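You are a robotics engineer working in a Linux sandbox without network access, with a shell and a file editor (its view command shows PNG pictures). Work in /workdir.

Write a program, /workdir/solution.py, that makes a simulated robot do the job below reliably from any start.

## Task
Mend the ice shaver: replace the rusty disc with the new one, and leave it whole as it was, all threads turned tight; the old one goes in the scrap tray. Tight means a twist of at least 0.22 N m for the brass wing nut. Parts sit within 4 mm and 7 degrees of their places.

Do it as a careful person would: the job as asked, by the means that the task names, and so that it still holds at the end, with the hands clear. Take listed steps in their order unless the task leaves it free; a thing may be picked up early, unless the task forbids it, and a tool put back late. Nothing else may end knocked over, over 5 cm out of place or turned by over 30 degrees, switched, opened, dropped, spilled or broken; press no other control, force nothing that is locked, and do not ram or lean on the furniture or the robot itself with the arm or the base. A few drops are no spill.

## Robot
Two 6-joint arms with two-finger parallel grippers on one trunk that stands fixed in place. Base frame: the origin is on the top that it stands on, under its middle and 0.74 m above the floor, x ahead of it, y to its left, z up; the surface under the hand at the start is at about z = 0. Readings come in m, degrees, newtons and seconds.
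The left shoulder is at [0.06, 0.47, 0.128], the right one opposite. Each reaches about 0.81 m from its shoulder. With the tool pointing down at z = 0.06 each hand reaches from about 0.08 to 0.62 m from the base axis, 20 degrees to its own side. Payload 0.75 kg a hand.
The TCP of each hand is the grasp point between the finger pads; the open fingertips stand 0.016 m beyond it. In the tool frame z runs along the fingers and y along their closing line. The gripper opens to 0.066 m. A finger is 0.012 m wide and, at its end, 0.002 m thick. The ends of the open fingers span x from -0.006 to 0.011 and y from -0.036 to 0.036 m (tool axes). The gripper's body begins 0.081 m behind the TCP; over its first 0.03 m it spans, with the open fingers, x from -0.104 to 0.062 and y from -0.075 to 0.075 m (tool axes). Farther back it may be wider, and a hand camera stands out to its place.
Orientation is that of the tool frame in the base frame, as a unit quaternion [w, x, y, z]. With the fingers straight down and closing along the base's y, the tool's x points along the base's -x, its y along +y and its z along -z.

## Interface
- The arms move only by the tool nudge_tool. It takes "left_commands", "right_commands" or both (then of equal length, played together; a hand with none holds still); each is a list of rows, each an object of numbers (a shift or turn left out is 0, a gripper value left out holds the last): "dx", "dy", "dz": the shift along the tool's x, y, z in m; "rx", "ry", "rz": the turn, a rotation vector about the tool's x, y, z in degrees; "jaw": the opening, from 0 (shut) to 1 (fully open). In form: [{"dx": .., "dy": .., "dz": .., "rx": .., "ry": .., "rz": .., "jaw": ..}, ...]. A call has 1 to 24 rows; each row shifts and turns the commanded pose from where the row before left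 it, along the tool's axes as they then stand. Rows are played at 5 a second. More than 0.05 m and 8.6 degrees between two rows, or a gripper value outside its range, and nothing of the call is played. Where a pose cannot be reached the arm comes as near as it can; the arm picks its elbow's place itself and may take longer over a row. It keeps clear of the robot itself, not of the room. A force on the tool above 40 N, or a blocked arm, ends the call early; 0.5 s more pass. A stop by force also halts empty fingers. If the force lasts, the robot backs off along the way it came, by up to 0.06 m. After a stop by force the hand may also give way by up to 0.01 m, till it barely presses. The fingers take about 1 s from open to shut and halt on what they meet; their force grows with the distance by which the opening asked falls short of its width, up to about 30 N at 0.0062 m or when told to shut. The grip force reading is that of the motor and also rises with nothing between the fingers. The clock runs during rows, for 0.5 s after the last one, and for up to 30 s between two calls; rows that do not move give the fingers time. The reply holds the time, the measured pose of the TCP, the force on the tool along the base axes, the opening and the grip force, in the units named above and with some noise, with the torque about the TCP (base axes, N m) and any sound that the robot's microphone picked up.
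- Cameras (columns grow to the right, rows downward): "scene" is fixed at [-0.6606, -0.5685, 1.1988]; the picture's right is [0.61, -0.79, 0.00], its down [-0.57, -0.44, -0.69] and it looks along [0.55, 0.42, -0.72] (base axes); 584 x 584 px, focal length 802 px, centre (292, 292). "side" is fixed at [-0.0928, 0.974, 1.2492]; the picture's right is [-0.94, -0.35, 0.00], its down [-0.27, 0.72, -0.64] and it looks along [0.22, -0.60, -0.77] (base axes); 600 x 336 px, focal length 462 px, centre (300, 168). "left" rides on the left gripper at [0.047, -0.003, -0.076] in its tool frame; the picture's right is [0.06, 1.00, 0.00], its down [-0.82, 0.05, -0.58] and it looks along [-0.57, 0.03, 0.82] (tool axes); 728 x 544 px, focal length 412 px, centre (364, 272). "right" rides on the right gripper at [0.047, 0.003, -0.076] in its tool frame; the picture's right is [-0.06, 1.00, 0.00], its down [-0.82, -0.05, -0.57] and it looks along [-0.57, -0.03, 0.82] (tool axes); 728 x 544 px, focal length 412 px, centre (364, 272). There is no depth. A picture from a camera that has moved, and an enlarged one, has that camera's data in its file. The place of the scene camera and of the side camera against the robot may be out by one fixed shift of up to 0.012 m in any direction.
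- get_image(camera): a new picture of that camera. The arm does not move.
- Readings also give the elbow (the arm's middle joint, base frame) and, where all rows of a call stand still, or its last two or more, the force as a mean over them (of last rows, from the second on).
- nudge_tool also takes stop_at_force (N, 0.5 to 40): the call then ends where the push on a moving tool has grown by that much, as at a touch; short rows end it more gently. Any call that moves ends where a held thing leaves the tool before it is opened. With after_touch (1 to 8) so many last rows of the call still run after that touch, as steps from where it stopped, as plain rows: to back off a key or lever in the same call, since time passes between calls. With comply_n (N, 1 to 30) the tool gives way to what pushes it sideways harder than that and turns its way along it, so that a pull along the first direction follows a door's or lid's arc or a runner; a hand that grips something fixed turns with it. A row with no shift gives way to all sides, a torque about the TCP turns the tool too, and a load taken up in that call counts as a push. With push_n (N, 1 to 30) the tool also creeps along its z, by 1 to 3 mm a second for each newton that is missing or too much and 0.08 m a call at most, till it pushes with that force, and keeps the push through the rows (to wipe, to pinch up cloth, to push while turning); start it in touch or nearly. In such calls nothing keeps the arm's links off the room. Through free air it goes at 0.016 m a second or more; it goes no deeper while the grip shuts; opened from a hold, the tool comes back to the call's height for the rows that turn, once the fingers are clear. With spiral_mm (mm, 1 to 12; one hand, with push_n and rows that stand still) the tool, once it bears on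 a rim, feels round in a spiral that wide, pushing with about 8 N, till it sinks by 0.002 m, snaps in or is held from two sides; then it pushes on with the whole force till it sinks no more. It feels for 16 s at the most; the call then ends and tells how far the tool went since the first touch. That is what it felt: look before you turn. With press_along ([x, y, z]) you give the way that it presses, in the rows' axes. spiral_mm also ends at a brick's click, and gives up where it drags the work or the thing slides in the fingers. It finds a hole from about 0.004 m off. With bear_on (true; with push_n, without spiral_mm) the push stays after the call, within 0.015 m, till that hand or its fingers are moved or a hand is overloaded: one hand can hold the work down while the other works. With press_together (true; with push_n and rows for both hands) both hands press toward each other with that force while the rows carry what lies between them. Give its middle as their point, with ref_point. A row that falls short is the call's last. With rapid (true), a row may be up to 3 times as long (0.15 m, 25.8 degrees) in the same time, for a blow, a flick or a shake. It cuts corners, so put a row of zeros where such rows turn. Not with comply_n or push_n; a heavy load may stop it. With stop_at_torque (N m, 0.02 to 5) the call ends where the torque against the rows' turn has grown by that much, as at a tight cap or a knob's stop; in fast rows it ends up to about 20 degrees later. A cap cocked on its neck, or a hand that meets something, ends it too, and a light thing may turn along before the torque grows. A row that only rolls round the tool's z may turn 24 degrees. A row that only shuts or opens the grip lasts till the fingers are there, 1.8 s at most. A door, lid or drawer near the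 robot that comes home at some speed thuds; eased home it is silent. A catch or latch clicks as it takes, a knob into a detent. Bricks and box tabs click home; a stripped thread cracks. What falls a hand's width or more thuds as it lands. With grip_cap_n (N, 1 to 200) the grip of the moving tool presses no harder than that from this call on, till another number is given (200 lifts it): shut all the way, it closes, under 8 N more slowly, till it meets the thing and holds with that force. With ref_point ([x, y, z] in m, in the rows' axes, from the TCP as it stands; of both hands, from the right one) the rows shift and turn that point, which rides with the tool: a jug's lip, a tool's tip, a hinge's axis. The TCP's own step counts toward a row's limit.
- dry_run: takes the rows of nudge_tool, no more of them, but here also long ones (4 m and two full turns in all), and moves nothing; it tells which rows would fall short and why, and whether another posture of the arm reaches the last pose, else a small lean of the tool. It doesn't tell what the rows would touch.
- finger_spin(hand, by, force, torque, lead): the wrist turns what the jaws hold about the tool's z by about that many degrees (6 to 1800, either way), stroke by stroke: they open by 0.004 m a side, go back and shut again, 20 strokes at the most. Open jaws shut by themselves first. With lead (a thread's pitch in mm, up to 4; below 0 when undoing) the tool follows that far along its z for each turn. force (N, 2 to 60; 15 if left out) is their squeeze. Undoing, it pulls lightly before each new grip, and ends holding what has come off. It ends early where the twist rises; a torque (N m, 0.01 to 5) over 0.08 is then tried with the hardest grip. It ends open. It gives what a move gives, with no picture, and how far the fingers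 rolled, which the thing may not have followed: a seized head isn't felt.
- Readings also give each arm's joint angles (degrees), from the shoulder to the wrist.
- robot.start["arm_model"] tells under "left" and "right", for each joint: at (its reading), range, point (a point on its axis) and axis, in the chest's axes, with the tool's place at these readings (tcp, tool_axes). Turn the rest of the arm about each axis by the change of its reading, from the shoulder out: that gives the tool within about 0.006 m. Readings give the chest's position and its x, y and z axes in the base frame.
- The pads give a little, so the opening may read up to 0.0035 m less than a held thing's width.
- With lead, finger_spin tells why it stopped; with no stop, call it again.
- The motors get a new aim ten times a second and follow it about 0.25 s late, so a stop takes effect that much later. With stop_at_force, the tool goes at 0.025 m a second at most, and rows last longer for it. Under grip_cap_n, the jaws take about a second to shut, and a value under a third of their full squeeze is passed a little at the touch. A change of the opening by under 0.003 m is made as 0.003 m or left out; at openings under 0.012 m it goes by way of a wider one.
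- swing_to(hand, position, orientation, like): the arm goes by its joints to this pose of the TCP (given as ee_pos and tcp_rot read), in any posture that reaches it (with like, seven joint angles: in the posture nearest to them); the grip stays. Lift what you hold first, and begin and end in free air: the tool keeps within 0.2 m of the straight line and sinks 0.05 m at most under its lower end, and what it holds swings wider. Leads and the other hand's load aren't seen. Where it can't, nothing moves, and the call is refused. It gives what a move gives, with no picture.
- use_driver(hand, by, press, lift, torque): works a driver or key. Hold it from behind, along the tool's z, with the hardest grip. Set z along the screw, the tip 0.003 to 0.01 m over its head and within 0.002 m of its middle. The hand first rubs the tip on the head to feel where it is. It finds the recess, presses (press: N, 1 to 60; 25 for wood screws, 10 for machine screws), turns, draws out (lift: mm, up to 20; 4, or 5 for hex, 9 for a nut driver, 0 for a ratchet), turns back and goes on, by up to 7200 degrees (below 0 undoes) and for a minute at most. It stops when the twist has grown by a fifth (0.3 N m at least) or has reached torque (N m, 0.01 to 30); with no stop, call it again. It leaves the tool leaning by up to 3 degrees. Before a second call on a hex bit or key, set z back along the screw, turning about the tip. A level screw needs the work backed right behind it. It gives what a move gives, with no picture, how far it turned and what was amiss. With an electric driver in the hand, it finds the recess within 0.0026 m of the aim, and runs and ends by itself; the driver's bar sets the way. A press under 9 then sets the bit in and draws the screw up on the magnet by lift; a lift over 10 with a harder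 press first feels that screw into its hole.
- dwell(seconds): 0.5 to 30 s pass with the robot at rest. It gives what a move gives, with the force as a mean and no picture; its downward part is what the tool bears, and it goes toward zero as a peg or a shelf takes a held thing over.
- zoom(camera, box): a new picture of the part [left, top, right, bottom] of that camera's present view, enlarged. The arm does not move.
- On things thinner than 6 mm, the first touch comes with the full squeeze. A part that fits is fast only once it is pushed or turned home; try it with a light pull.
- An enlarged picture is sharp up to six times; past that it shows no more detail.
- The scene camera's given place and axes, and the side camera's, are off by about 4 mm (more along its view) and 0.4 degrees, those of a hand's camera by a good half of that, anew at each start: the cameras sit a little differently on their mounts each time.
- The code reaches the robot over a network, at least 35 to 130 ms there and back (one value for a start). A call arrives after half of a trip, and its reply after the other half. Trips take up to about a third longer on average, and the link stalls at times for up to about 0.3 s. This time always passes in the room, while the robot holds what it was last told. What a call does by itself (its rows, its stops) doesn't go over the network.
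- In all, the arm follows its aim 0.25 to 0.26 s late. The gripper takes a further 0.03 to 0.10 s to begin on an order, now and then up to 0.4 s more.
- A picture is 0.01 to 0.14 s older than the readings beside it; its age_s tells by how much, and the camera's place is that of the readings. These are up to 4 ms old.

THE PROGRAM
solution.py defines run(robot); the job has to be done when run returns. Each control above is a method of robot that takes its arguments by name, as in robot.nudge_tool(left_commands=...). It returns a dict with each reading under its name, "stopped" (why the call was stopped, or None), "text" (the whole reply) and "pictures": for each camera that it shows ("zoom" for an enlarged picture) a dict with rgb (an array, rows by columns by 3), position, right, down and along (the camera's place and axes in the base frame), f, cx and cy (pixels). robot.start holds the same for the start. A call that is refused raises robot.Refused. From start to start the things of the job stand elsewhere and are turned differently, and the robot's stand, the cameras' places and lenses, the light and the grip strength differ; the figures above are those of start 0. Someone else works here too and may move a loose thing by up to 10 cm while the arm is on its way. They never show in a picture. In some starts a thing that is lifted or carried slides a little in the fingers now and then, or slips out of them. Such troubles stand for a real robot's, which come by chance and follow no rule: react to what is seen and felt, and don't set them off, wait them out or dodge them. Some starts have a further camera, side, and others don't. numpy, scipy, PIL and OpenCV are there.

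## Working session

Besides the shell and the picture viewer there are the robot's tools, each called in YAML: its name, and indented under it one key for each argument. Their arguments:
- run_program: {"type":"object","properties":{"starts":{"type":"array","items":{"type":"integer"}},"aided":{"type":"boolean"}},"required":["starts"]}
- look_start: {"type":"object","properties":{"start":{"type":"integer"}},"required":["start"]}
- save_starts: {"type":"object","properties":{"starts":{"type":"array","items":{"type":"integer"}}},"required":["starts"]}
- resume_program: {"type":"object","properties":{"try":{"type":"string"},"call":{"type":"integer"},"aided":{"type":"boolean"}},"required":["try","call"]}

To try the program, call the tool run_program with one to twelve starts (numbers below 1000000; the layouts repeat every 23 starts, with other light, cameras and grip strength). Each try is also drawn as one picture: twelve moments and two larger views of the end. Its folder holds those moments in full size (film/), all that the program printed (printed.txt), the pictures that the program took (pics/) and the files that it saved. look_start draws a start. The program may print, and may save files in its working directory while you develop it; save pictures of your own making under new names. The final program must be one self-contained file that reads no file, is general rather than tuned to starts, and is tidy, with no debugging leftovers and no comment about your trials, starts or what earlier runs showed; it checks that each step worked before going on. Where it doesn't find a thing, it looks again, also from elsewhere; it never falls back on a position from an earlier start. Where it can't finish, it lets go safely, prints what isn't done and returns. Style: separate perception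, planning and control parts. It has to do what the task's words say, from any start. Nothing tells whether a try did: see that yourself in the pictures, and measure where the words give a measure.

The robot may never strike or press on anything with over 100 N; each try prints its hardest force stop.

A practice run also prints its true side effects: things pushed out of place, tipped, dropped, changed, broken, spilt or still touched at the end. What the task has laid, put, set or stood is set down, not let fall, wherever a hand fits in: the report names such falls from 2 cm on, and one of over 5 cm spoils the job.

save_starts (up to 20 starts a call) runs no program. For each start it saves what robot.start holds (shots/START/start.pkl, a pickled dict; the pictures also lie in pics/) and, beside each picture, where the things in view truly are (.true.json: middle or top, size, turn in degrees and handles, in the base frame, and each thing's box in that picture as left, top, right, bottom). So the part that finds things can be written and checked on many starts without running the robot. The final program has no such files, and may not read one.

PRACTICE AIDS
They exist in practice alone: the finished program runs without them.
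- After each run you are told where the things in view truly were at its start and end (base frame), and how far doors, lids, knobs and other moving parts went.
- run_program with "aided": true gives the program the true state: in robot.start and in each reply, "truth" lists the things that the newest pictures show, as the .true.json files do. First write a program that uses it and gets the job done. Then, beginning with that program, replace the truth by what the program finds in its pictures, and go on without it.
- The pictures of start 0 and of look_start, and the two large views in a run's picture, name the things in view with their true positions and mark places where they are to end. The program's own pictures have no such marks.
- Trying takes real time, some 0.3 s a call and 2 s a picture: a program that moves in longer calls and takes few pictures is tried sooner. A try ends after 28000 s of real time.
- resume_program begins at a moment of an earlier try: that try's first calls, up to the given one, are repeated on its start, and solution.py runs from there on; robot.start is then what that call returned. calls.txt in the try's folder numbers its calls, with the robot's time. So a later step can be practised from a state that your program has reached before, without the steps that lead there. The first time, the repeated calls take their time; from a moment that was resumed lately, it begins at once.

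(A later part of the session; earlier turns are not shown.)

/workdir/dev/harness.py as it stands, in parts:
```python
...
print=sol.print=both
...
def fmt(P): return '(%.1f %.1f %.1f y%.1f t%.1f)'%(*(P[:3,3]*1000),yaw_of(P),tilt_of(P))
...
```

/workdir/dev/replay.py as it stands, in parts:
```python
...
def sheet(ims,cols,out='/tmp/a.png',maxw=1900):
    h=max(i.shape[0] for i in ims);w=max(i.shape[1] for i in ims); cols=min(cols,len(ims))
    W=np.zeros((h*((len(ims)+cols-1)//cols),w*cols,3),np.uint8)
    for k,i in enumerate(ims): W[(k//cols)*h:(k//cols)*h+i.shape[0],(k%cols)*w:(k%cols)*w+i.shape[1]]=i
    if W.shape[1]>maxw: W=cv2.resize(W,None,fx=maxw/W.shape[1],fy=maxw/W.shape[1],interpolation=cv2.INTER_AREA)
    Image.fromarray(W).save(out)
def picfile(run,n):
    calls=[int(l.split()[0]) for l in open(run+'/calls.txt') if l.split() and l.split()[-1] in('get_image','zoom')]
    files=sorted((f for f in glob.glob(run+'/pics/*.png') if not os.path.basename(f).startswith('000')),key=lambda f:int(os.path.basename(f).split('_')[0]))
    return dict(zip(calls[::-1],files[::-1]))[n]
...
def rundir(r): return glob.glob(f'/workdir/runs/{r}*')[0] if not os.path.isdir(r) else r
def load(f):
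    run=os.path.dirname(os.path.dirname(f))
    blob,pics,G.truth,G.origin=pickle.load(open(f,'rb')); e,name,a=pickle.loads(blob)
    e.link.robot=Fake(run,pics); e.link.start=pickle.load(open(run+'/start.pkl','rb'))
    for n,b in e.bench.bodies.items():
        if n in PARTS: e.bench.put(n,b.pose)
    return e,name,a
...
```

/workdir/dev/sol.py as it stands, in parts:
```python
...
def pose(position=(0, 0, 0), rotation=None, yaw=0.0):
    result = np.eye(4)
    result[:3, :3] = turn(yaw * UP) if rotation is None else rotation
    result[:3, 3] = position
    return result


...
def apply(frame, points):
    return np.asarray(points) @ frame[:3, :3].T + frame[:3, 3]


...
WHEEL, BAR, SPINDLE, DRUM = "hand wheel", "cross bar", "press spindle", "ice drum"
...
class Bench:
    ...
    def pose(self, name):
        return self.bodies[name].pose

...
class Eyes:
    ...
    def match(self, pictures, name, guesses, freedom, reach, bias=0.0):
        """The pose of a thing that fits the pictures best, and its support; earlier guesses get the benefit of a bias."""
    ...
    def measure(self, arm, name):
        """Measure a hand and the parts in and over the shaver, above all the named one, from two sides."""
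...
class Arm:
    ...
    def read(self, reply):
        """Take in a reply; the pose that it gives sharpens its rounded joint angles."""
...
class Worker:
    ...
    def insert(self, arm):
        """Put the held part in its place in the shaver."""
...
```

```bash
cd /workdir && ./lg 027_start12 205 260 300; grep -h "STOPPED" runs/027_start*/log.txt | cut -c1-200 | grep -v torque
```

```text
  [ 210   336] settle 7 [-0.1 -0.1 -0.7  0.0  0.1 -0.2]
  [ 211   337] jaws 15.0 (-0.3 -77.7 188.6 h-138.5 t0.4) F[ 0.4 -2.2 -1.3]
  [ 212   340] roll 184 (-0.2 -78.1 189.2 h44.2 t0.4) tw -0.02 lag -0.37 w 14.8 F[ 1.1 -4.4 -0.4]
  [ 215   342] yields True (-0.6 -77.8 191.6 h44.4 t0.4) F[-1.0  5.2 -5.5]
  [ 218   344] measure l right wing nut  (0.3 -78.0 179.5 y113.1 t0.9) true(0 -78 179 y114 t1) err(0.3 0.1 0.7 y-1) grip (-0.1 0.1 20.4 h-68.6 t0.6) dT [ 0.5 -0.0  0.4 -0.1 -0.1  0.1] dW [-0.2  0.1 -0.3] | frame 0.89/603 bar 0.94/239 spind 0.74/88 drum 0.97/384 disc 0.88/32 lnut 0.91/50 rnut 0.72/17
  [ 219   344] check_load l right wing nut True (0.4 -78.1 179.5 y113.2 t1.3) true(0 -78 179 y114 t1) err(0.3 0.1 -0.3 y-1) grip (-0.1 0.0 20.3 h-68.7 t0.9) | rnut 0.79/115 0.2s
  [ 219   344] parking (-183.3 90.6 -1.7 y-21.3 t0.0) 0.1s
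  [ 221   349] STOPPED stopped in row 11 (left hand): the held thing left the tool; the commanded pose is now the measured one | time_s: 348.9 / left_ee_pos: [0.0746, 0.0513, 0.1903] / left_tcp_rot: [-0.036, -0.154, 0.987, 0.014] / left_force: [-0.2, 4.5, -2.8] / left_wrist_torque: [-0.24, 0.08, 0.0
  [ 221   349] travel l (-183.4 90.6 68.6 h-90.0 t0.9) 2 calls miss [-127.5  148.9 -118.3    1.0   -0.6 -104.5] 0.2s
    stopped in row 11 (left hand): the held thing left the tool; the commanded pose is now the measured one
  [ 228   355] feel_to True (-55.9 -58.7 226.5 h14.5 t1.0) F[-1.4 11.5 -6.4] lagz [-0.5  1.1  1.5 -0.2  0.7] Fz [-6.2 -5.4 -6.2 -6.2 -6.4] xy [ 0.2  0.3]
  [ 232   367] travel l (0.0 -78.0 211.7 h-90.0 t0.0) 3 calls miss [-0.0  0.0  2.8 -0.4  0.2  0.2] 0.2s
  [ 234   367] measure l right wing nut FAIL (0.0 -78.0 162.2 y0.0 t0.0) true(0 78 162 y0 t0) err(0.0 -156.0 -0.6 y0) dT [ 0.1 -0.6 -0.8  0.1 -0.1 -0.1] dW [ 0.0  0.0  0.0] | 0.80 0.33 0.23 0.26 0.34 /126 0.9s
    the right wing nut is not seen at the shaver
  [ 240   373] feel_to True (-0.4 -77.9 246.7 h-90.3 t0.4) F[-2.8 13.3 -8.2] lagz [ 1.2  0.7  1.1  1.2  1.3] Fz [-6.0 -6.4 -7.2 -7.9 -8.2] xy [ 0.1 -0.3]
  [ 243   373] spot  right wing nut (-79.9 -44.5 12.2 y-24.5 t118.7) | 0.54 0.57 0.52 0.40 0.47 0.59 0.47 0.41 0.55 0.45 0.50 0.67 0.58 0.63 0.56 0.64 0.67 0.73 0.52 0.50 0.64 0.57 0.61 0.55 0.54 0.63 0.48 0.60 0.52 0.62 0.59 0.66 0.64 0.71 0.54 0.47 0.60 0.64 /21 1.8s
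  [ 245   380] travel l (-69.6 89.9 209.7 h-90.0 t0.0) 2 calls miss [ 0.5 -0.9  1.2 -0.5  0.0 -0.2] 0.1s
  [ 246   380] locate l right wing nut True (-65.0 -63.0 12.4 y120.4 t118.7) true(-67 -40 -6 y-34 t118) err(-2.9 -14.6 0.0 y-26) | 0.58 0.57 0.63 0.55 0.63 0.49 0.60 0.64 0.46 0.59 0.70 0.73 0.68 0.63 0.61 0.69 0.64 0.61 0.58 0.64 0.49 0.50 0.65 0.58 0.65 0.50 0.67 0.74 0.82 0.62 0.61 0.65 0.63 0.51
== 5 take off the left wing nut (call 246, 491 s real)
  [ 249   387] travel l (-0.1 78.2 212.0 h-89.9 t0.5) 2 calls miss [ 1.1 -0.1 -2.0  0.3  0.0  0.3] 0.1s
  [ 251   387] measure l left wing nut  (-0.1 78.3 162.5 y-0.0 t0.6) true(0 78 162 y0 t0) err(0.0 0.3 -0.3 y-0) dT [-0.3 -0.3 -0.6  0.1 -0.0 -0.0] dW [ 0.0 -0.1 -0.2] | frame 0.86/636 bar 0.90/387 spind 0.76/138 drum 0.99/297 disc 0.85/11 lnut 0.85/147 0.5s
  [ 252   388] settle 1 [ 0.3 -0.4  0.3  0.1 -0.0  0.3]
  [ 255   391] feel_to True (0.1 77.7 184.4 h-90.1 t0.6) F[ 1.5 -0.9  5.0] lagz [-0.3 -0.9 -0.5] Fz [ 5.1  4.3  5.0] xy [-0.0  0.7]
  [ 257   392] settle 2 [ 0.6  0.0 -0.3  0.3 -0.0 -0.0]
  [ 258   394] jaws 16.0 (-0.3 78.4 182.1 h-90.0 t0.8) F[ 1.7 -0.6  0.2]
  [ 259   395] roll 135 (-0.4 77.9 182.4 h44.1 t0.9) tw -0.03 lag -1.02 w 14.6 F[ 0.8 -1.8  0.2]
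  [ 221   349] STOPPED stopped in row 11 (left hand): the held thing left the tool; the commanded pose is now the measured one | time_s: 348.9 / left_ee_pos: [0.0746, 0.0513, 0.1903] / left_tcp_rot: [
  [ 206   344] STOPPED stopped in row 1 (left hand): the held thing left the tool; the commanded pose is now the measured one | time_s: 344.3 / left_ee_pos: [0.1306, 0.0223, 0.2182] / left_tcp_rot: [0
  [1091  1420] STOPPED stopped in row 6 (left hand): the held thing left the tool; the commanded pose is now the measured one | time_s: 1420.2 / left_ee_pos: [-0.0343, 0.2535, 0.0738] / left_tcp_rot: 
```

```bash
cd /workdir && ./lg 027_start15 590 750 330 | grep -v "settle"
```

```text
  [ 592   825] measure l ice drum  (0.6 0.6 85.8 y0.1 t0.1) true(1 0 86 y-1 t0) err(-0.4 0.6 -0.3 y1) dT [ 0.1 -1.0  0.7 -0.0 -0.0 -0.3] dW [ 0.0  0.1  0.1] | frame 0.86/492 drum 0.93/497 disc 0.93/190 0.5s
== 13 fit the press spindle (call 592, 1031 s real)
  [ 595   831] travel l (3.8 150.2 201.6 h-119.1 t0.1) 3 calls miss [-0.1 -0.0  3.2 -0.7 -0.1  0.1] 0.1s
  [ 596   831] locate l press spindle True (5.2 153.1 0.5 y-28.7 t0.1) true(5 153 0 y-30 t0) err(0.2 0.1 0.9 y1) | spind 0.98/84 0.2s
  [ 599   835] travel l (3.7 150.5 142.0 h-118.7 t0.1) 2 calls miss [-0.5 -0.1  0.4  0.0  0.1  0.0] 0.1s
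  [ 600   835] locate l press spindle True (5.2 153.2 0.3 y-30.0 t0.2) true(5 153 0 y-30 t0) err(0.2 0.4 0.8 y-0) | spind 0.96/116 0.2s
  [ 604   839] feel_to True (4.1 150.3 114.4 h-120.0 t0.5) F[ 0.1 -0.5  5.3] lagz [-0.4 -0.8 -0.5] Fz [ 4.9  5.9  5.3] xy [-0.5  0.7]
  [ 608   842] jaws 7.4 (3.5 150.9 112.1 h-120.0 t0.6) F[ 0.6 -2.7 -0.2]
  [ 610   844] check_load l press spindle True (6.3 153.2 51.1 y-30.0 t0.8) true(6 154 51 y-30 t1) err(-0.0 -0.1 -0.4 y-0) grip (-0.1 -2.8 112.0 h-90.0 t0.3) | spind 0.95/128 0.2s
  [ 612   851] travel l (-0.1 -2.8 270.0 h-90.0 t0.3) 2 calls miss [ 2.0  1.6  5.6 -1.0 -0.1  0.2] 0.1s
  [ 614   851] measure l press spindle  (-2.1 0.4 146.0 y-0.1 t1.0) true(-2 -1 145 y0 t1) err(-0.2 0.5 0.5 y-0) grip (-0.1 -2.6 118.9 h-90.0 t0.2) dT [-0.4  0.1  0.5  0.0 -0.1  0.1] dW [ 0.0 -0.0 -0.1] | 0.80 0.85 0.85 0.84 0.84 /328 1.2s
  [ 618   854] measure l press spindle  (0.5 0.5 143.6 y-0.2 t0.1) true(1 0 143 y0 t0) err(-0.6 0.6 0.1 y-0) grip (-0.0 -2.8 118.3 h-90.0 t0.2) dT [-0.0 -0.4 -0.4 -0.1  0.0 -0.0] dW [ 0.2  0.0  0.2] | frame 0.89/505 spind 0.84/327 drum 0.99/256 disc 0.57/11 0.5s
  [ 630   864] feel_to True (0.4 -2.3 237.4 h-89.7 t0.1) F[  2.7 -12.6   2.9] lagz [ 2.3  0.5  0.1  0.6  0.4  0.6 -0.1  1.1  0.6  0.7 -0.3  0.9] Fz [ 3.1 -5.5  4.2  4.3  3.8  4.4  3.8  4.4  3.8  3.8  4.0  2.9] xy [ 0.3 -0.0]
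  [ 633   865] measure l press spindle  (0.6 0.2 118.9 y0.3 t0.1) true(1 0 119 y0 t0) err(-0.4 0.2 0.4 y0) grip (-0.1 -2.7 118.4 h-90.0 t0.2) dT [ 0.2  0.3 -0.0 -0.0 -0.0 -0.0] dW [ 0.1  0.1  0.0] | frame 0.87/517 spind 0.85/256 drum 0.99/395 disc 0.58/11 0.6s
  [ 636   866] measure l press spindle  (0.1 -1.0 120.0 y0.3 t0.2) true(0 -1 120 y0 t0) err(0.0 0.2 0.5 y0) grip (-0.1 -2.7 118.4 h-90.0 t0.2) dT [-0.0 -0.1  0.1  0.0 -0.1 -0.0] dW [-0.0  0.0  0.0] | frame 0.89/519 spind 0.85/259 drum 0.99/396 disc 0.58/11 0.6s
  [ 658   885] feel_to False (-0.2 -2.1 210.5 h-90.0 t0.4) F[ 2.1 -9.2  9.2] lagz [-0.5  0.3  0.1 -0.4  0.8 -0.3  0.9 -0.0 -0.9  1.0  0.6  1.8  0.5  0.8 -0.5 -2.4] Fz [ 4.2  1.4  3.4  3.8  4.8  3.8  2.8  1.8  3.8  3.7  4.1  3.3  3.0  2.9  6.8  9.2] xy [ 0.2 -0.6]
  [ 661   886] measure l press spindle  (-0.5 1.4 92.1 y-0.0 t0.3) true(0 1 91 y0 t1) err(-0.5 0.2 -0.5 y-0) grip (-0.1 -2.8 118.5 h-90.0 t0.7) dT [-0.1  0.2  0.1  0.0  0.1  0.0] dW [-0.1  0.1 -0.0] | frame 0.88/532 spind 0.89/225 drum 0.99/396 disc 0.51/10 0.5s
  [ 665   890] measure l press spindle  (-0.4 1.4 92.0 y0.8 t0.4) true(0 1 92 y0 t0) err(-0.6 0.7 0.4 y1) dT [ 0.1 -0.0  0.3  0.0  0.0 -0.1] dW [ 0.1  0.1  0.1] | frame 0.89/543 spind 0.86/202 drum 1.00/399 disc 0.57/13 0.5s
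== 14 fit the cross bar (call 665, 1119 s real)
  [ 668   899] travel l (161.8 366.6 109.6 h-59.9 t0.3) 3 calls miss [-0.6  1.0  2.4  0.5 -0.5 -0.1] 0.2s
  [ 669   899] locate l cross bar True (159.9 369.4 0.7 y30.1 t0.2) true(160 368 0 y30 t0) err(-0.0 1.4 0.8 y0) | bar 0.78/212 0.2s
  [ 672   904] travel l (161.5 366.8 50.2 h-59.9 t0.2) 2 calls miss [ 1.2  1.2  1.3  0.3 -0.6  0.2] 0.1s
  [ 673   904] locate l cross bar True (159.5 369.3 0.5 y30.3 t0.3) true(160 368 0 y30 t0) err(-0.4 1.4 0.5 y0) | bar 0.80/286 0.2s
  [ 677   907] feel_to True (160.6 366.5 21.6 h-59.7 t0.6) F[ 1.3 -0.3  5.6] lagz [-0.1  1.0  0.3] Fz [ 4.8  5.4  5.6] xy [ 0.6  0.3]
  [ 683   913] jaws 27.6 (161.3 366.0 19.4 h-59.8 t0.3) F[ 1.0  0.8 -0.4]
  [ 685   914] check_load l cross bar True (159.3 368.8 47.9 y30.3 t0.4) true(160 368 49 y30 t0) err(-0.6 0.9 -1.0 y0) grip (-0.2 -3.4 20.5 h-90.1 t0.2) | bar 0.87/334 0.2s
  [ 689   924] travel l (-0.2 -3.4 241.5 h-90.1 t0.2) 4 calls miss [-0.5 -0.7  1.8 -0.3  0.0 -0.2] 0.2s
  [ 691   924] measure l cross bar  (0.4 1.0 219.2 y0.3 t0.5) true(1 0 218 y0 t0) err(-0.7 0.9 0.2 y0) grip (-0.1 -3.5 20.6 h-90.1 t0.3) dT [-0.1  0.2  0.0  0.0 -0.0  0.0] dW [ 0.2 -0.3  0.1] | frame 0.88/471 bar 0.89/528 spind 0.82/147 drum 0.98/370 disc 0.87/8 0.6s
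  [ 696   928] measure l cross bar  (-0.4 2.5 206.7 y-0.2 t0.3) true(0 2 206 y0 t0) err(-0.5 0.5 0.7 y-0) grip (-0.1 -3.5 20.6 h-90.1 t0.3) dT [-0.0 -0.3  0.3 -0.0 -0.1 -0.0] dW [ 0.0  0.0 -0.1] | frame 0.87/469 bar 0.90/530 spind 0.85/149 drum 0.99/372 disc 0.77/8 0.6s
  [ 711   941] feel_to True (0.3 0.2 198.6 h-89.9 t0.5) F[ 1.8 -5.9  0.6] lagz [ 1.2  1.4  0.9 -0.1 -0.2  0.2 -0.8 -0.0  0.4 -0.0 -1.8 -0.5 -0.8 -0.6 -1.1] Fz [-1.0  1.4  1.4  2.1  0.3  0.9  1.7  0.0 -1.8  2.2  0.4  0.6  1.4  0.2  0.6] xy [-1.3 -1.4]
  [ 714   942] measure l cross bar  (0.6 4.8 177.8 y0.0 t0.7) true(1 4 176 y0 t1) err(-0.4 0.6 -0.2 y0) grip (-0.2 -3.5 20.6 h-90.1 t0.1) dT [-0.1 -0.0 -0.2  0.1 -0.0 -0.0] dW [-0.1  0.1  0.1] | frame 0.87/464 bar 0.89/514 spind 0.92/138 drum 0.99/373 disc 0.77/8 0.6s
  [ 724   949] measure l cross bar  (0.2 -1.0 177.6 y0.1 t0.2) true(0 -1 177 y0 t0) err(0.2 0.0 0.6 y0) grip (-0.2 -3.3 20.8 h-90.1 t0.2) dT [-0.1 -0.4  0.4 -0.1  0.2  0.0] dW [-0.0  0.1  0.1] | frame 0.85/451 bar 0.87/525 spind 0.87/120 drum 0.99/368 disc 0.89/7 0.6s
  [ 741   964] feel_to False (0.1 -2.8 171.1 h-90.1 t0.3) F[ 1.3 -2.8 14.4] lagz [ 1.7  0.7 -0.3 -0.3 -0.6  1.1 -0.0  0.9  1.4  1.2 -0.1  0.6 -0.6 -0.4 -2.5 -4.4] Fz [-0.4 -4.5 -0.1  0.0  1.2  1.5  0.2  0.0 -2.9 -1.2 -1.7  0.8 -6.9 -0.1 12.3 14.4] xy [-0.3 -0.5]
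  [ 744   964] measure l cross bar  (0.4 1.0 150.2 y0.0 t0.3) true(1 1 150 y0 t0) err(-0.7 -0.0 0.2 y0) grip (-0.2 -3.3 20.7 h-90.1 t0.2) dT [ 0.0  0.4 -0.4  0.1 -0.1 -0.0] dW [-0.0  0.1 -0.2] | frame 0.89/400 bar 0.85/453 spind 0.59/188 drum 0.99/341 disc 0.86/7 0.6s
  [ 748   968] measure l cross bar  (0.4 1.1 150.1 y-0.0 t0.4) true(1 1 150 y0 t0) err(-0.7 0.1 0.2 y-0) dT [ 0.0 -0.2  0.2 -0.1 -0.1  0.1] dW [ 0.2 -0.2 -0.1] | frame 0.88/412 bar 0.87/416 spind 0.72/167 drum 0.99/347 disc 0.81/7 0.6s
== 15 fit the left wing nut (call 748, 1241 s real)
```

```bash
cd /workdir && python3 dev/replay.py 027_start15 1165
```

```text
1166:   [1166     0] measure l hand wheel  (-4.1 7.4 206.3 y3.5 t0.1) true(-4 7 205 y3 t0) err(-0.1 0.4 -1.5 y1) grip (0.0 -2.1 32.2 h-90.1 t2.7) dT [ 0.1  0.0  0.0 -0.0 -0.0 -0.0] dW [-0.0 -0.0 -0.0] | frame 0.88/347 wheel 0.83/618 bar 0.91/218 spind 0.84/92 drum 0.98/283 disc 0.53/11 lnut 0.86/42 rnut 0.92/64 1.3s
```

View /tmp/a.png

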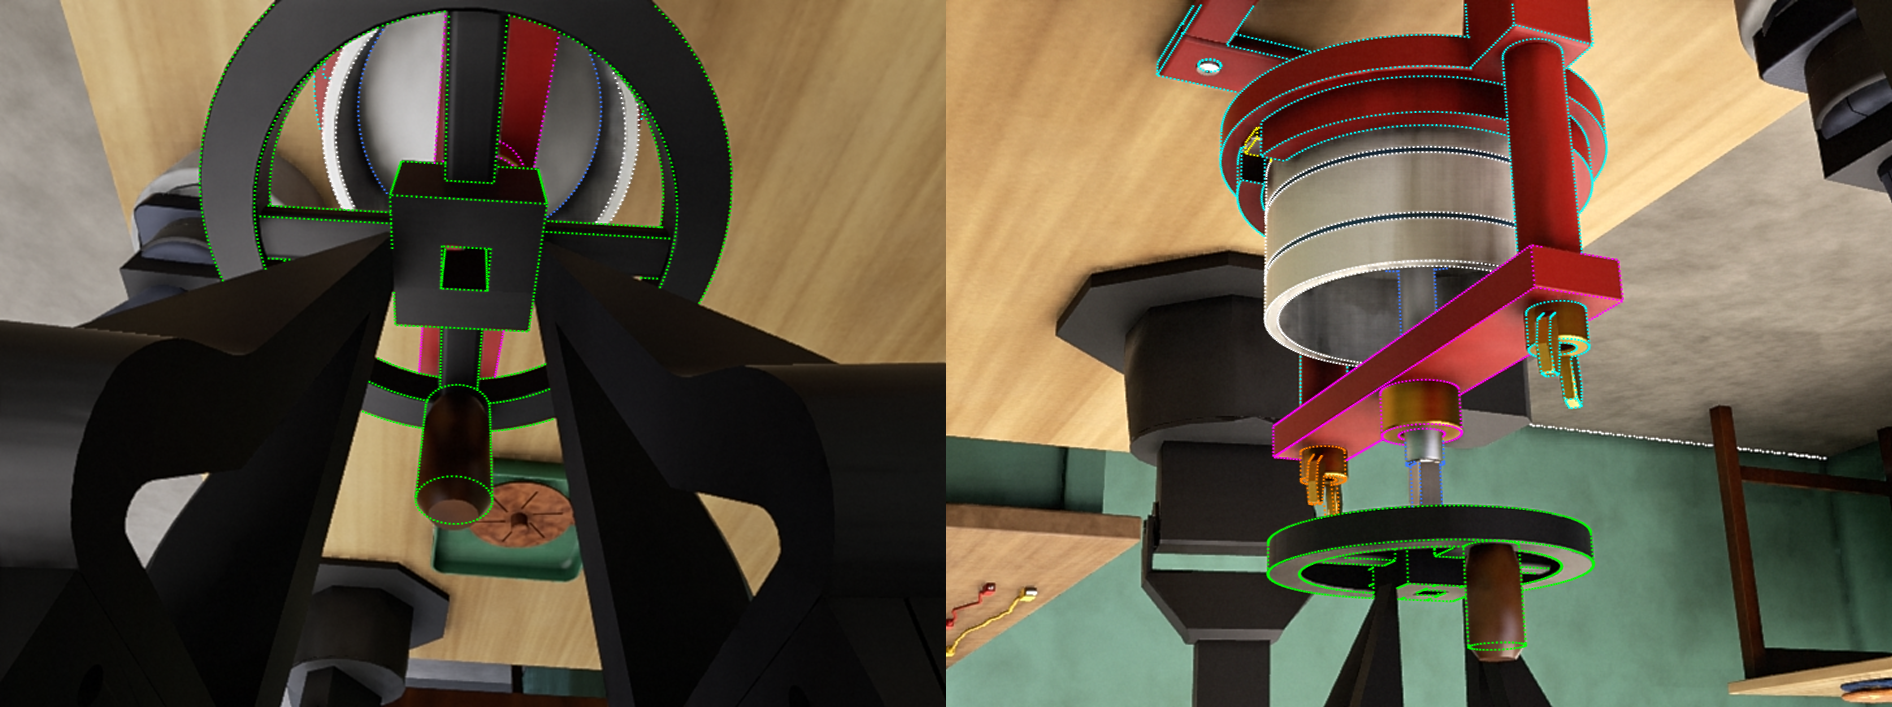

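```bash
cd /workdir && grep -h "measure l" runs/027_start15/log.txt | awk '{print}' | sed -n '20,200p' | cut -c1-20,21-60 | head -0; cat dev/replay.py; python3 - <<'E'
import sys,pickle,glob
sys.path.insert(0,'/workdir/dev')
import harness
from sol import *
for f in sorted(glob.glob('/workdir/runs/027_start15/snaps/*measure.pkl')):
    n=int(f.split('/')[-1][:4])
    if n<655 or n>1300: continue
    blob,pics,truth,origin=pickle.load(open(f,'rb'))
    s,name,a=pickle.loads(blob)
    if SPINDLE in s.bench.bodies:
        P=s.bench.pose(SPINDLE)
        t=[t for t in truth if t['name']=='press spindle']
        print(n,a[1],harness.fmt(P),(apply(P,[0,0,.109])*1000).round(1),t and (np.round((np.array(t[0]['centre'])-origin)*1000),t[0]['tilt'],t[0]['yaw']))
E
```

```text
"""replay.py RUN CALL... : re-run the looks at these calls with the present code and draw them to /tmp/a.png"""
import sys,glob,os; sys.path.insert(0,'/workdir/dev')
from harness import *
from PIL import Image
def overlay(pic,groups,others=(),scale=1.3,spacing=3):
    im=cv2.resize(pic.rgb.astype(np.uint8),None,fx=scale,fy=scale,interpolation=cv2.INTER_CUBIC)
    cols=[(0,255,255),(0,255,0),(255,0,255),(60,120,255),(255,255,255),(255,255,0),(255,128,0)]
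    for k,b in enumerate(groups):
        if not any(s.trust>0 for s in b.solids): continue
        e,_=visible_edges(pic,[b],[g for g in groups if g is not b]+list(others),spacing)
        for p in (pic.project(e.point)+0.5)*scale-0.5:
            cv2.circle(im,(int(round(p[0]*16)),int(round(p[1]*16))),8,cols[k%len(cols)],-1,cv2.LINE_AA,4)
    return im
def sheet(ims,cols,out='/tmp/a.png',maxw=1900):
    h=max(i.shape[0] for i in ims);w=max(i.shape[1] for i in ims); cols=min(cols,len(ims))
    W=np.zeros((h*((len(ims)+cols-1)//cols),w*cols,3),np.uint8)
    for k,i in enumerate(ims): W[(k//cols)*h:(k//cols)*h+i.shape[0],(k%cols)*w:(k%cols)*w+i.shape[1]]=i
    if W.shape[1]>maxw: W=cv2.resize(W,None,fx=maxw/W.shape[1],fy=maxw/W.shape[1],interpolation=cv2.INTER_AREA)
    Image.fromarray(W).save(out)
def picfile(run,n):
    calls=[int(l.split()[0]) for l in open(run+'/calls.txt') if l.split() and l.split()[-1] in('get_image','zoom')]
    files=sorted((f for f in glob.glob(run+'/pics/*.png') if not os.path.basename(f).startswith('000')),key=lambda f:int(os.path.basename(f).split('_')[0]))
    return dict(zip(calls[::-1],files[::-1]))[n]
class Fake:
    def __init__(s,run,pics): s.run,s.pics=run,list(pics)
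    def get_image(s,**k):
        n,c,d=s.pics.pop(0); G.n=n
        return {'pictures':{c:{**d,'rgb':np.array(Image.open(picfile(s.run,n)).convert("RGB"))}}}
    zoom=get_image
def rundir(r): return glob.glob(f'/workdir/runs/{r}*')[0] if not os.path.isdir(r) else r
def load(f):
    run=os.path.dirname(os.path.dirname(f))
    blob,pics,G.truth,G.origin=pickle.load(open(f,'rb')); e,name,a=pickle.loads(blob)
    e.link.robot=Fake(run,pics); e.link.start=pickle.load(open(run+'/start.pkl','rb'))
    for n,b in e.bench.bodies.items():
        if n in PARTS: e.bench.put(n,b.pose)
    return e,name,a
def replay(f):
    e,name,a=load(f)
    try: getattr(e,name)(*a)
    except Failure as x: print('   ',x)
    return e,name,a
def drawn(fitted):
    pictures,scene,names,movers,reach,r=fitted
    B={n:Body(b.solids,moved(b.pose,[m for m in movers if n in m.bodies])) for n,b in scene.items()}
    return [overlay(p.seen_from(moved(p.camera,[m for m in movers if p in m.pictures])),[B[n] for n in names],[b for n,b in B.items() if n not in names]) for p in pictures]
def snap(run,call): return [f for f in sorted(glob.glob(rundir(run)+'/snaps/*.pkl')) if int(os.path.basename(f)[:4])<=call][-1]
if __name__=='__main__':
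    ims=[]
    for c in sys.argv[2:]:
        f=snap(sys.argv[1],int(c)) if '_' not in c else glob.glob(rundir(sys.argv[1])+f'/snaps/*{c}*')[0]
        e,name,a=replay(f)
        if G.fits: ims+=drawn(G.fits[-1] if name in('measure','check_load') else max(G.fits,key=lambda x:overall(x[5].values()).share))
    sheet(ims,2)
0: 664 press spindle (-0.5 1.4 92.1 y-0.0 t0.3) [ -0.4   0.9 201.1] (array([   0.0,    1.0,  146.0]), 0, -90.0)
0: 690 cross bar (-0.4 1.4 92.0 y0.8 t0.4) [ -0.8   2.0 200.9] (array([   0.0,    1.0,  146.0]), 0, -90.0)
0: 695 cross bar (-0.5 1.5 91.9 y0.1 t0.5) [ -0.9   2.3 200.9] (array([   0.0,    1.0,  146.0]), 0, -90.0)
0: 713 cross bar (-0.5 1.5 91.9 y-0.2 t0.4) [ -0.9   2.2 200.9] (array([   0.0,    3.0,  147.0]), 2, -90.0)
0: 723 cross bar (-0.4 1.4 91.9 y-0.7 t1.6) [ -0.3   4.5 200.8] (array([   0.0,    1.0,  147.0]), 1, -90.0)
0: 743 cross bar (-0.5 1.4 92.0 y0.4 t2.9) [ -3.5   6.0 200.9] (array([   0.0,    1.0,  146.0]), 0, -90.0)
0: 747 cross bar (-0.4 1.1 91.7 y-0.1 t3.8) [ -3.0   7.9 200.5] (array([   0.0,    1.0,  146.0]), 0, -90.0)
0: 774 left wing nut (-0.3 0.9 91.2 y-0.5 t3.3) [ -2.5   6.9 200.0] (array([   0.0,    1.0,  146.0]), 0, -90.0)
0: 781 left wing nut (0.1 0.8 90.9 y0.9 t3.8) [ -3.5   7.0 199.7] (array([   0.0,    1.0,  146.0]), 0, -90.0)
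0: 798 left wing nut (0.0 1.0 90.9 y1.9 t3.7) [ -3.6   7.0 199.7] (array([   0.0,    1.0,  146.0]), 0, -90.0)
0: 828 left wing nut (0.0 1.0 90.9 y2.9 t3.7) [ -4.1   6.7 199.7] (array([   0.0,    1.0,  146.0]), 0, -90.0)
0: 858 left wing nut (0.2 1.0 90.9 y3.2 t3.7) [ -3.7   6.7 199.7] (array([   0.0,    1.0,  146.0]), 0, -90.0)
0: 865 left wing nut (0.2 0.7 90.8 y3.5 t3.9) [ -3.9   6.9 199.5] (array([   0.0,    1.0,  146.0]), 0, -90.0)
0: 891 left wing nut (0.4 0.6 90.6 y3.8 t4.0) [ -3.8   7.0 199.3] (array([   0.0,    1.0,  146.0]), 0, -90.0)
0: 923 left wing nut (-0.1 0.6 90.6 y1.9 t4.3) [ -3.5   8.0 199.3] (array([   0.0,    1.0,  146.0]), 0, -90.0)
0: 950 right wing nut (-0.3 0.0 90.1 y0.0 t3.2) [ -1.2   6.0 199.0] (array([   0.0,    1.0,  146.0]), 0, -90.0)
0: 955 right wing nut (-0.7 1.7 91.1 y1.0 t2.4) [ -2.5   5.8 200.0] (array([   0.0,    1.0,  146.0]), 0, -90.0)
0: 970 right wing nut (-0.6 1.9 91.2 y1.9 t2.3) [ -2.9   5.5 200.1] (array([   0.0,    1.0,  146.0]), 0, -90.0)
0: 998 right wing nut (0.3 0.5 91.0 y2.4 t3.1) [ -3.0   5.3 199.9] (array([   0.0,    1.0,  146.0]), 0, -90.0)
0: 1019 right wing nut (-0.2 1.3 91.0 y2.6 t3.3) [ -3.7   6.4 199.8] (array([   0.0,    1.0,  146.0]), 0, -90.0)
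0: 1030 right wing nut (0.0 0.8 90.6 y2.5 t3.6) [ -3.8   6.6 199.4] (array([   0.0,    1.0,  146.0]), 0, -90.0)
0: 1061 right wing nut (-0.1 1.3 90.7 y2.9 t3.7) [ -4.2   7.1 199.5] (array([   0.0,    1.0,  146.0]), 0, -90.0)
0: 1083 right wing nut (0.1 0.9 90.7 y2.7 t3.8) [ -3.9   6.9 199.5] (array([   0.0,    1.0,  146.0]), 0, -90.0)
0: 1110 right wing nut (0.0 0.8 90.6 y3.1 t4.0) [ -4.1   7.3 199.3] (array([   0.0,    1.0,  146.0]), 0, -90.0)
0: 1136 right wing nut (0.1 0.8 90.6 y3.0 t4.0) [ -3.9   7.4 199.3] (array([   0.0,    1.0,  146.0]), 0, -90.0)
0: 1158 hand wheel (0.1 0.8 90.9 y3.3 t4.1) [ -3.9   7.4 199.6] (array([   0.0,    1.0,  146.0]), 0, -90.0)
0: 1165 hand wheel (-0.1 1.1 91.0 y3.6 t4.0) [ -4.0   7.5 199.7] (array([   0.0,    1.0,  146.0]), 0, -90.0)
0: 1172 hand wheel (-0.0 1.0 91.2 y4.0 t4.0) [ -4.0   7.4 200.0] (array([   0.0,    1.0,  146.0]), 0, -90.0)
0: 1177 hand wheel (-0.0 1.0 91.4 y3.9 t3.9) [ -4.0   7.4 200.1] (array([   0.0,    1.0,  146.0]), 0, -90.0)
0: 1184 hand wheel (-0.1 0.9 91.4 y3.3 t3.9) [ -3.6   7.4 200.2] (array([   0.0,    1.0,  146.0]), 0, -90.0)
0: 1188 hand wheel (-0.0 0.9 91.4 y3.8 t3.9) [ -4.0   7.2 200.2] (array([   0.0,    1.0,  146.0]), 0, -90.0)
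0: 1196 hand wheel (-0.0 0.9 91.4 y3.9 t3.9) [ -3.9   7.2 200.2] (array([   0.0,    1.0,  146.0]), 0, -90.0)
0: 1204 hand wheel (-0.0 0.9 91.5 y3.6 t3.9) [ -3.8   7.2 200.3] (array([   0.0,    1.0,  146.0]), 0, -90.0)
0: 1211 hand wheel (-0.0 0.6 91.5 y2.7 t3.9) [ -3.4   7.3 200.2] (array([   0.0,    1.0,  146.0]), 1, -90.0)
0: 1215 hand wheel (-0.0 0.6 91.5 y3.0 t3.9) [ -3.6   7.1 200.2] (array([   0.0,    1.0,  146.0]), 0, -90.0)
0: 1224 hand wheel (-0.0 0.5 91.5 y2.3 t3.9) [ -3.3   7.2 200.2] (array([   0.0,    1.0,  147.0]), 1, -90.0)
0: 1228 hand wheel (-0.1 0.6 91.6 y2.9 t3.9) [ -3.7   7.1 200.3] (array([   0.0,    1.0,  146.0]), 0, -90.0)
0: 1235 hand wheel (0.0 0.5 91.5 y2.4 t3.9) [ -3.4   7.2 200.3] (array([   0.0,    1.0,  146.0]), 0, -90.0)
0: 1274 hand wheel (0.1 0.4 91.6 y2.0 t3.9) [ -3.2   7.1 200.4] (array([   0.0,    1.0,  146.0]), 0, -90.0)
0: 1285 hand wheel (-0.2 0.9 91.2 y1.6 t3.6) [ -3.2   7.0 199.9] (array([   0.0,    1.0,  146.0]), 0, -90.0)
0: 1293 hand wheel (-0.1 0.7 91.3 y1.3 t3.6) [ -3.1   6.9 200.1] (array([   0.0,    1.0,  146.0]), 0, -90.0)
```

```bash
cd /workdir && for f in runs/*/log.txt; do if grep -q "left the tool" $f; then echo "### $f"; grep -B4 -m1 "STOPPED.*left the tool" $f | cut -c1-170 | grep -v "settle"; grep -A1 -m1 "STOPPED.*left the tool" $f | tail -1 | cut -c1-170; fi; done; ls -d runs/*/ | sed 's/.*start//' | sort -n | uniq -c | tr '\n' ' '
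```

```text
### runs/023_start10/log.txt
  [ 496   689] feel_to True (117.8 266.8 24.9 h-32.8 t0.3) F[ 2.1  0.2  5.5] lagz [ 0.3  0.4  0.5] Fz [ 5.9  4.9  5.5] xy [ 0.9  0.0]
  [ 502   694] jaws 15.2 (118.6 267.3 23.3 h-33.1 t0.5) F[ 0.0 -1.7  0.5]
  [ 503   696] STOPPED stopped in row 6 (left hand): the held thing left the tool; the commanded pose is now the measured one | time_s: 696.5 / left_ee_pos: [0.2491, 0.36
    stopped in row 6 (left hand): the held thing left the tool; the commanded pose is now the measured one
### runs/023_start11/log.txt
  [ 739   944] jaws 27.7 (132.7 308.7 20.3 h-89.8 t0.8) F[ 0.9  0.7  0.0]
  [ 741   946] check_load l cross bar True (128.9 313.5 48.2 y0.5 t0.5) true(128 312 48 y1 t0) err(1.0 1.6 0.2 y-0) grip (-0.0 -3.9 20.6 h-90.1 t0.4) | bar 0.88/338 0.2s
  [ 742   948] TEXT ['heard: thud']
  [ 743   949] STOPPED stopped in row 1 (left hand): the held thing left the tool; the commanded pose is now the measured one | time_s: 948.6 / left_ee_pos: [0.2601, 0.41
  [ 743   949] travel l (-0.0 -3.9 241.6 h-90.1 t0.4) 2 calls miss [-127.5 -313.1   93.6    0.1   -0.2   -0.6] 0.1s
### runs/023_start12/log.txt
  [ 184   287] yields True (-0.7 -78.3 192.5 h44.6 t0.5) F[-1.7  4.8 -6.5]
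  [ 187   289] measure l right wing nut  (-0.5 -77.8 185.8 y114.6 t0.9) true(-1 -78 185 y115 t1) err(0.5 0.4 -0.0 y-0) grip (-0.3 0.6 19.9 h-70.0 t1.2) dT [ 0.2  0.1  0.4
  [ 188   289] check_load l right wing nut True (-0.4 -77.9 186.0 y115.0 t1.1) true(-1 -78 185 y115 t1) err(0.5 0.3 0.2 y-0) grip (-0.2 0.5 19.7 h-70.3 t1.4) | rnut 0.78/
  [ 188   289] parking (-136.1 66.0 -1.5 y-19.7 t0.0) 0.1s
  [ 190   294] STOPPED stopped in row 12 (left hand): the held thing left the tool; the commanded pose is now the measured one | time_s: 294.5 / left_ee_pos: [0.0892, 0.0
  [ 190   294] travel l (-136.1 66.6 68.1 h-90.0 t1.4) 2 calls miss [ -95.1  126.3 -131.1    1.3   -0.6 -104.2] 0.2s
### runs/027_start12/log.txt
  [ 215   342] yields True (-0.6 -77.8 191.6 h44.4 t0.4) F[-1.0  5.2 -5.5]
  [ 218   344] measure l right wing nut  (0.3 -78.0 179.5 y113.1 t0.9) true(0 -78 179 y114 t1) err(0.3 0.1 0.7 y-1) grip (-0.1 0.1 20.4 h-68.6 t0.6) dT [ 0.5 -0.0  0.4 -0
  [ 219   344] check_load l right wing nut True (0.4 -78.1 179.5 y113.2 t1.3) true(0 -78 179 y114 t1) err(0.3 0.1 -0.3 y-1) grip (-0.1 0.0 20.3 h-68.7 t0.9) | rnut 0.79/1
  [ 219   344] parking (-183.3 90.6 -1.7 y-21.3 t0.0) 0.1s
  [ 221   349] STOPPED stopped in row 11 (left hand): the held thing left the tool; the commanded pose is now the measured one | time_s: 348.9 / left_ee_pos: [0.0746, 0.0
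  [ 221   349] travel l (-183.4 90.6 68.6 h-90.0 t0.9) 2 calls miss [-127.5  148.9 -118.3    1.0   -0.6 -104.5] 0.2s
### runs/027_start17/log.txt
  [ 200   339] yields True (-0.2 -78.1 192.6 h44.6 t0.1) F[-0.2  2.9 -5.2]
  [ 203   341] measure l right wing nut  (0.5 -77.3 179.4 y113.5 t0.7) true(0 -77 179 y114 t0) err(0.5 -0.2 0.6 y-1) grip (-0.2 0.4 20.8 h-68.8 t0.6) dT [ 0.5  0.1  0.1 -
  [ 204   341] check_load l right wing nut True (0.5 -77.4 179.4 y113.5 t0.9) true(0 -77 179 y114 t0) err(0.5 -0.2 0.6 y-0) grip (-0.2 0.4 20.8 h-68.8 t0.8) | rnut 0.83/1
  [ 204   341] parking (195.2 45.9 -2.1 y-21.2 t0.0) 0.1s
  [ 206   344] STOPPED stopped in row 1 (left hand): the held thing left the tool; the commanded pose is now the measured one | time_s: 344.3 / left_ee_pos: [0.1306, 0.02
  [ 206   344] travel l (195.2 46.3 68.7 h-90.0 t0.8) 2 calls miss [ 195.7  123.6 -147.5    0.8   -1.2 -134.7] 0.3s
### runs/027_start6/log.txt
  [1086  1414] feel_to True (-118.5 149.6 30.0 h-90.7 t0.2) F[ 0.5 -0.8  4.3] lagz [-0.9 -0.0 -0.1] Fz [ 4.0  4.9  4.3] xy [-0.6  1.1]
  [1090  1418] jaws 26.6 (-119.2 150.3 27.1 h-90.7 t0.1) F[-1.0 -2.1  0.8]
  [1091  1420] STOPPED stopped in row 6 (left hand): the held thing left the tool; the commanded pose is now the measured one | time_s: 1420.2 / left_ee_pos: [-0.0343, 0.
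    stopped in row 6 (left hand): the held thing left the tool; the commanded pose is now the measured one
      1 0/       1 1/       2 2/      19 3/       5 4/       1 5/       5 6/       2 7/       3 8/       2 9/       2 10/       1 11/       2 12/       1 13/       1 14/       1 15/       1 16/       1 17/       1 18/       1 21/ 
```

```bash
cd /workdir && ./lg 027_start17 204 262 260 | grep -v settle; python3 - <<'E'
# slides: grip z change between successive looks of the same load
import re,glob
for f in sorted(glob.glob('/workdir/runs/02[2-7]*/log.txt')):
    prev=None; ev=[]
    for l in open(f):
        m=re.match(r'  \[ *(\d+) +(\d+)\] (measure|check_load) (\w) ([a-z ]+?) (True|False| ).*grip \(([-\d.]+) ([-\d.]+) ([-\d.]+) h([-\d.]+) t([-\d.]+)',l)
        if 'jaws' in l: prev=None
        if m:
            g=[float(x) for x in m.groups()[6:]]
            if prev and prev[0]==m.group(5) and (abs(g[2]-prev[1][2])>2.2 or abs(g[0]-prev[1][0])>2 or abs(g[1]-prev[1][1])>2): ev.append('%s@%s d(%.1f %.1f %.1f)'%(m.group(5).split()[-1],m.group(1),*[a-b for a,b in zip(g[:3],prev[1][:3])]))
            prev=(m.group(5),g)
    print(f.split('/')[-2],'OUT' if 'left the tool' in open(f).read() else '', ev)
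E
```

```text
  [ 204   341] check_load l right wing nut True (0.5 -77.4 179.4 y113.5 t0.9) true(0 -77 179 y114 t0) err(0.5 -0.2 0.6 y-0) grip (-0.2 0.4 20.8 h-68.8 t0.8) | rnut 0.83/115 0.2s
  [ 204   341] parking (195.2 45.9 -2.1 y-21.2 t0.0) 0.1s
  [ 206   344] STOPPED stopped in row 1 (left hand): the held thing left the tool; the commanded pose is now the measured one | time_s: 344.3 / left_ee_pos: [0.1306, 0.0223, 0.2182] / left_tcp_rot: [0.004, -0.406, 0.914, -0.005] / left_force: [1.4, -5.6, 3.5] 
  [ 206   344] travel l (195.2 46.3 68.7 h-90.0 t0.8) 2 calls miss [ 195.7  123.6 -147.5    0.8   -1.2 -134.7] 0.3s
    stopped in row 1 (left hand): the held thing left the tool; the commanded pose is now the measured one
  [ 213   351] feel_to True (-0.5 -77.5 254.7 h44.6 t0.3) F[-1.7 13.5 -6.2] lagz [ 0.4  0.9  0.3  1.0  0.3] Fz [-5.5 -6.0 -5.6 -6.5 -6.2] xy [ 0.3 -0.4]
  [ 217   364] travel l (0.0 -78.0 211.7 h-90.0 t0.0) 3 calls miss [ 0.6  0.7  1.3  0.0  0.0  0.1] 0.2s
  [ 219   364] measure l right wing nut  (0.7 -80.8 169.4 y-59.3 t12.5) true(0 -78 169 y114 t0) err(-0.2 -0.6 0.3 y7) dT [ 0.1 -0.6 -0.7  0.1 -0.0 -0.1] dW [-0.1  0.1  0.2] | 0.80 0.45 0.58 0.52 0.59 /216 1.0s
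  [ 224   378] travel l (-0.9 -76.9 218.4 h30.7 t12.5) 4 calls miss [ 0.5 -0.1 -0.3 -0.4 -0.2 -0.2] 0.2s
  [ 226   378] measure l right wing nut  (-0.5 -77.9 169.2 y-65.7 t0.8) true(0 -78 169 y114 t0) err(-0.4 0.1 0.4 y0) dT [ 0.1  0.5  0.8 -0.1 -0.1  0.0] dW [ 0.2 -0.1  0.1] | 0.88 0.78 0.77 0.56 0.79 /195 1.0s
  [ 230   385] travel l (-0.3 -78.0 218.7 h24.3 t0.8) 3 calls miss [ 0.2 -0.9  1.9 -0.4 -0.1  0.1] 0.1s
  [ 232   385] measure l right wing nut  (-0.4 -78.2 169.3 y-65.7 t0.7) true(0 -78 169 y114 t0) err(-0.4 -0.1 0.5 y0) dT [-0.1 -0.1  0.1  0.0  0.0  0.0] dW [-0.0  0.1  0.1] | frame 0.90/541 bar 0.88/267 spind 0.87/97 drum 0.98/370 disc 0.84/28 lnut 0.82/50 rnu
  [ 237   390] feel_to True (-0.3 -78.4 190.6 h24.4 t0.6) F[  1.4 -15.2   1.5] lagz [-0.2 -1.1  0.2] Fz [ 3.5  3.5  1.5] xy [-0.0  0.5]
  [ 239   392] jaws 15.7 (-0.3 -78.2 188.5 h24.4 t0.6) F[-1.1  1.6 -0.4]
  [ 240   393] roll 21 (-0.3 -78.7 188.6 h44.7 t0.7) tw -0.04 lag -0.47 w 15.7 F[ 0.6 -2.3 -0.4]
  [ 243   396] yields True (-0.6 -78.7 191.1 h44.8 t0.8) F[ 0.2  2.9 -5.6]
  [ 246   398] measure l right wing nut  (0.4 -79.1 179.7 y135.2 t1.1) true(0 -79 179 y135 t0) err(0.2 0.0 -0.1 y0) grip (0.2 0.1 19.3 h-90.1 t1.0) dT [ 0.1  0.3 -0.1  0.0  0.0  0.3] dW [-0.2  0.2 -0.4] | 0.86 0.79 0.49 0.76 0.76 /184 1.0s
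  [ 247   398] check_load l right wing nut True (0.2 -79.3 179.8 y135.2 t1.4) true(0 -79 179 y135 t0) err(0.2 -0.0 -0.0 y0) grip (0.2 0.2 19.3 h-90.1 t0.7) | rnut 0.80/126 0.3s
  [ 247   398] parking (-164.8 129.7 -2.2 y0.1 t0.0) 0.1s
  [ 251   411] travel l (-164.6 129.9 67.1 h-90.0 t0.7) 4 calls miss [ 0.2 -0.1  1.2 -0.5  0.3  0.3] 0.2s
  [ 252   411] check_load l right wing nut True (-164.6 130.3 47.2 y-0.9 t1.0) true(-164 130 46 y-1 t1) err(-0.7 0.1 1.4 y0) grip (-0.0 -0.1 18.7 h-89.5 t0.8) | rnut 0.87/128 0.2s
  [ 258   417] feel_to False (-165.1 128.6 19.5 h-89.4 t1.0) F[-1.5  0.9 15.6] lagz [-0.8 -1.3 -3.2] Fz [  3.9   8.3  15.6] xy [ 0.3  1.0]
  [ 261   420] locate l right wing nut True (-164.9 128.6 1.0 y0.8 t0.2) true(-165 129 0 y0 t0) err(0.1 -0.4 0.2 y1) | rnut 0.94/95 0.2s
== 5 take off the left wing nut (call 261, 550 s real)
023_start10 OUT ['drum@389 d(0.1 0.6 2.6)', 'drum@393 d(-0.1 -0.6 -2.8)']
023_start11 OUT ['wheel@91 d(0.0 0.7 2.6)', 'spindle@384 d(0.2 -0.1 2.6)', 'drum@414 d(0.2 0.5 2.8)', 'drum@420 d(-0.3 -0.4 -2.7)']
023_start12 OUT []
023_start2  ['drum@374 d(-0.1 -0.7 -2.9)']
023_start4  ['drum@401 d(0.3 0.9 4.6)', 'drum@405 d(-0.3 -0.9 -4.6)']
023_start5  []
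023_start6  ['wheel@87 d(0.0 0.6 2.4)']
023_start7  ['spindle@374 d(0.2 -0.3 2.5)', 'drum@403 d(0.1 0.7 3.6)', 'drum@409 d(-0.2 -0.7 -3.6)', 'disc@488 d(0.3 -0.7 5.9)', 'drum@679 d(1.6 -23.2 -9.0)']
023_start8  ['drum@410 d(0.1 0.5 2.8)', 'drum@415 d(-0.1 -0.6 -2.8)', 'bar@727 d(0.0 0.0 3.9)']
023_start9  ['nut@316 d(2.4 -1.0 -5.8)', 'nut@333 d(-2.1 -0.8 4.8)', 'drum@423 d(0.2 0.6 3.6)', 'drum@427 d(-0.1 -0.7 -3.6)']
024_start6  []
025_start6  []
026_start2  []
027_start12 OUT []
027_start14  []
027_start15  ['disc@439 d(0.1 0.1 3.7)', 'disc@479 d(-0.1 -0.1 3.8)', 'drum@565 d(0.0 0.2 2.7)', 'spindle@614 d(0.0 0.2 6.9)', 'wheel@1159 d(0.1 0.9 3.3)', 'wheel@1535 d(-0.1 1.3 4.3)', 'wheel@1812 d(-0.2 0.7 2.5)']
027_start16  []
027_start17 OUT ['drum@434 d(0.4 0.5 3.2)', 'drum@439 d(-0.4 -0.4 -3.1)']
027_start18  ['drum@408 d(0.2 0.3 2.7)', 'drum@413 d(-0.2 -0.3 -2.6)']
027_start4  ['drum@399 d(-0.2 -0.4 -3.1)']
027_start6 OUT ['drum@418 d(0.2 0.5 4.4)', 'drum@424 d(-0.3 -0.9 -4.6)', 'disc@504 d(-0.2 0.0 3.4)', 'drum@587 d(-1.3 16.9 6.2)', 'spindle@632 d(0.1 0.1 8.4)']
```

```bash
cd /workdir && python3 dev/replay.py 027_start12 246 2>&1 | cut -c1-200; ./lg 027_start12 900 921 220; python3 - <<'E'
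import sys; sys.path.insert(0,'/workdir/dev')
from replay import *
ims=[]
for n in (246,909):
    im=np.array(Image.open(picfile(rundir('027_start12'),n)).convert('RGB')); ims.append(im)
a=np.array(Image.open('/tmp/a.png'))
sheet([cv2.resize(a,(728,544))]+ims[1:],2,'/tmp/a.png')
E
```

```text
246:   [ 246     0] locate l right wing nut True (-65.0 -63.0 12.4 y120.4 t118.7) true(-67 -40 -6 y-34 t118) err(-2.9 -14.6 0.0 y-26) | 0.58 0.57 0.63 0.55 0.63 0.49 0.60 0.64 0.46 0.59 0.70 0.73 0.68
  [ 902  1163] steady_twist 0.453
  [ 906  1167] measure l left wing nut  (0.1 78.2 162.5 y55.2 t0.7) true(0 78 162 y54 t0) err(-0.0 0.2 -0.3 y1) dT [ 0.2 -0.3 -0.4  0.1 -0.0 -0.0] dW [ 0.2  0.1 -0.1] | frame 0.85/645 bar 0.87/276 spind 0.76/106 drum 0.9
== 16 fit the right wing nut (call 906, 1457 s real)
  [ 908  1171] travel l (-71.7 87.4 209.8 h-90.0 t0.0) 2 calls miss [ 0.9  0.4 -0.2 -0.0  0.2  0.2] 0.1s
  [ 909  1171] locate l right wing nut True (-65.0 -63.4 12.3 y119.4 t118.7) true(-67 -40 -6 y-34 t118) err(-2.9 -14.8 -0.1 y-27) | rnut 0.77/31 0.2s
    no room to grip the right wing nut
  [ 910  1172] travel l (-71.6 87.1 209.7 h-90.0 t0.0) 0 calls miss [ 0.1 -0.2  0.5 -0.1  0.1  0.3] 0.1s
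  [ 911  1172] locate l right wing nut True (-65.6 -63.9 12.3 y116.6 t118.7) true(-67 -40 -6 y-34 t118) err(-3.0 -15.1 -0.1 y-29) | rnut 0.71/30 0.2s
    no room to grip the right wing nut
  [ 912  1173] travel l (-71.6 86.5 209.7 h-90.0 t0.0) 0 calls miss [ 0.1 -0.8  0.4 -0.1  0.1  0.3] 0.1s
  [ 913  1173] locate l right wing nut True (-65.9 -63.9 12.3 y115.9 t118.7) true(-67 -40 -6 y-34 t118) err(-3.2 -15.0 -0.1 y-30) | rnut 0.83/31 0.2s
    no room to grip the right wing nut
  [ 914  1175] travel l (-71.7 86.5 209.7 h-90.0 t0.0) 0 calls miss [-0.0 -0.8  0.4 -0.1  0.1  0.3] 0.1s
  [ 915  1175] locate l right wing nut True (-65.9 -63.9 12.3 y115.8 t118.7) true(-67 -40 -6 y-34 t118) err(-3.1 -15.0 -0.1 y-30) | rnut 0.79/31 0.2s
    no room to grip the right wing nut
  [ 916  1176] travel l (-71.6 86.5 209.7 h-90.0 t0.0) 0 calls miss [ 0.1 -0.7  0.3 -0.1  0.1  0.3] 0.1s
  [ 917  1176] locate l right wing nut True (-65.9 -63.9 12.3 y116.2 t118.7) true(-67 -40 -6 y-34 t118) err(-3.2 -15.1 -0.1 y-30) | rnut 0.82/31 0.2s
    no room to grip the right wing nut
NOT DONE
```

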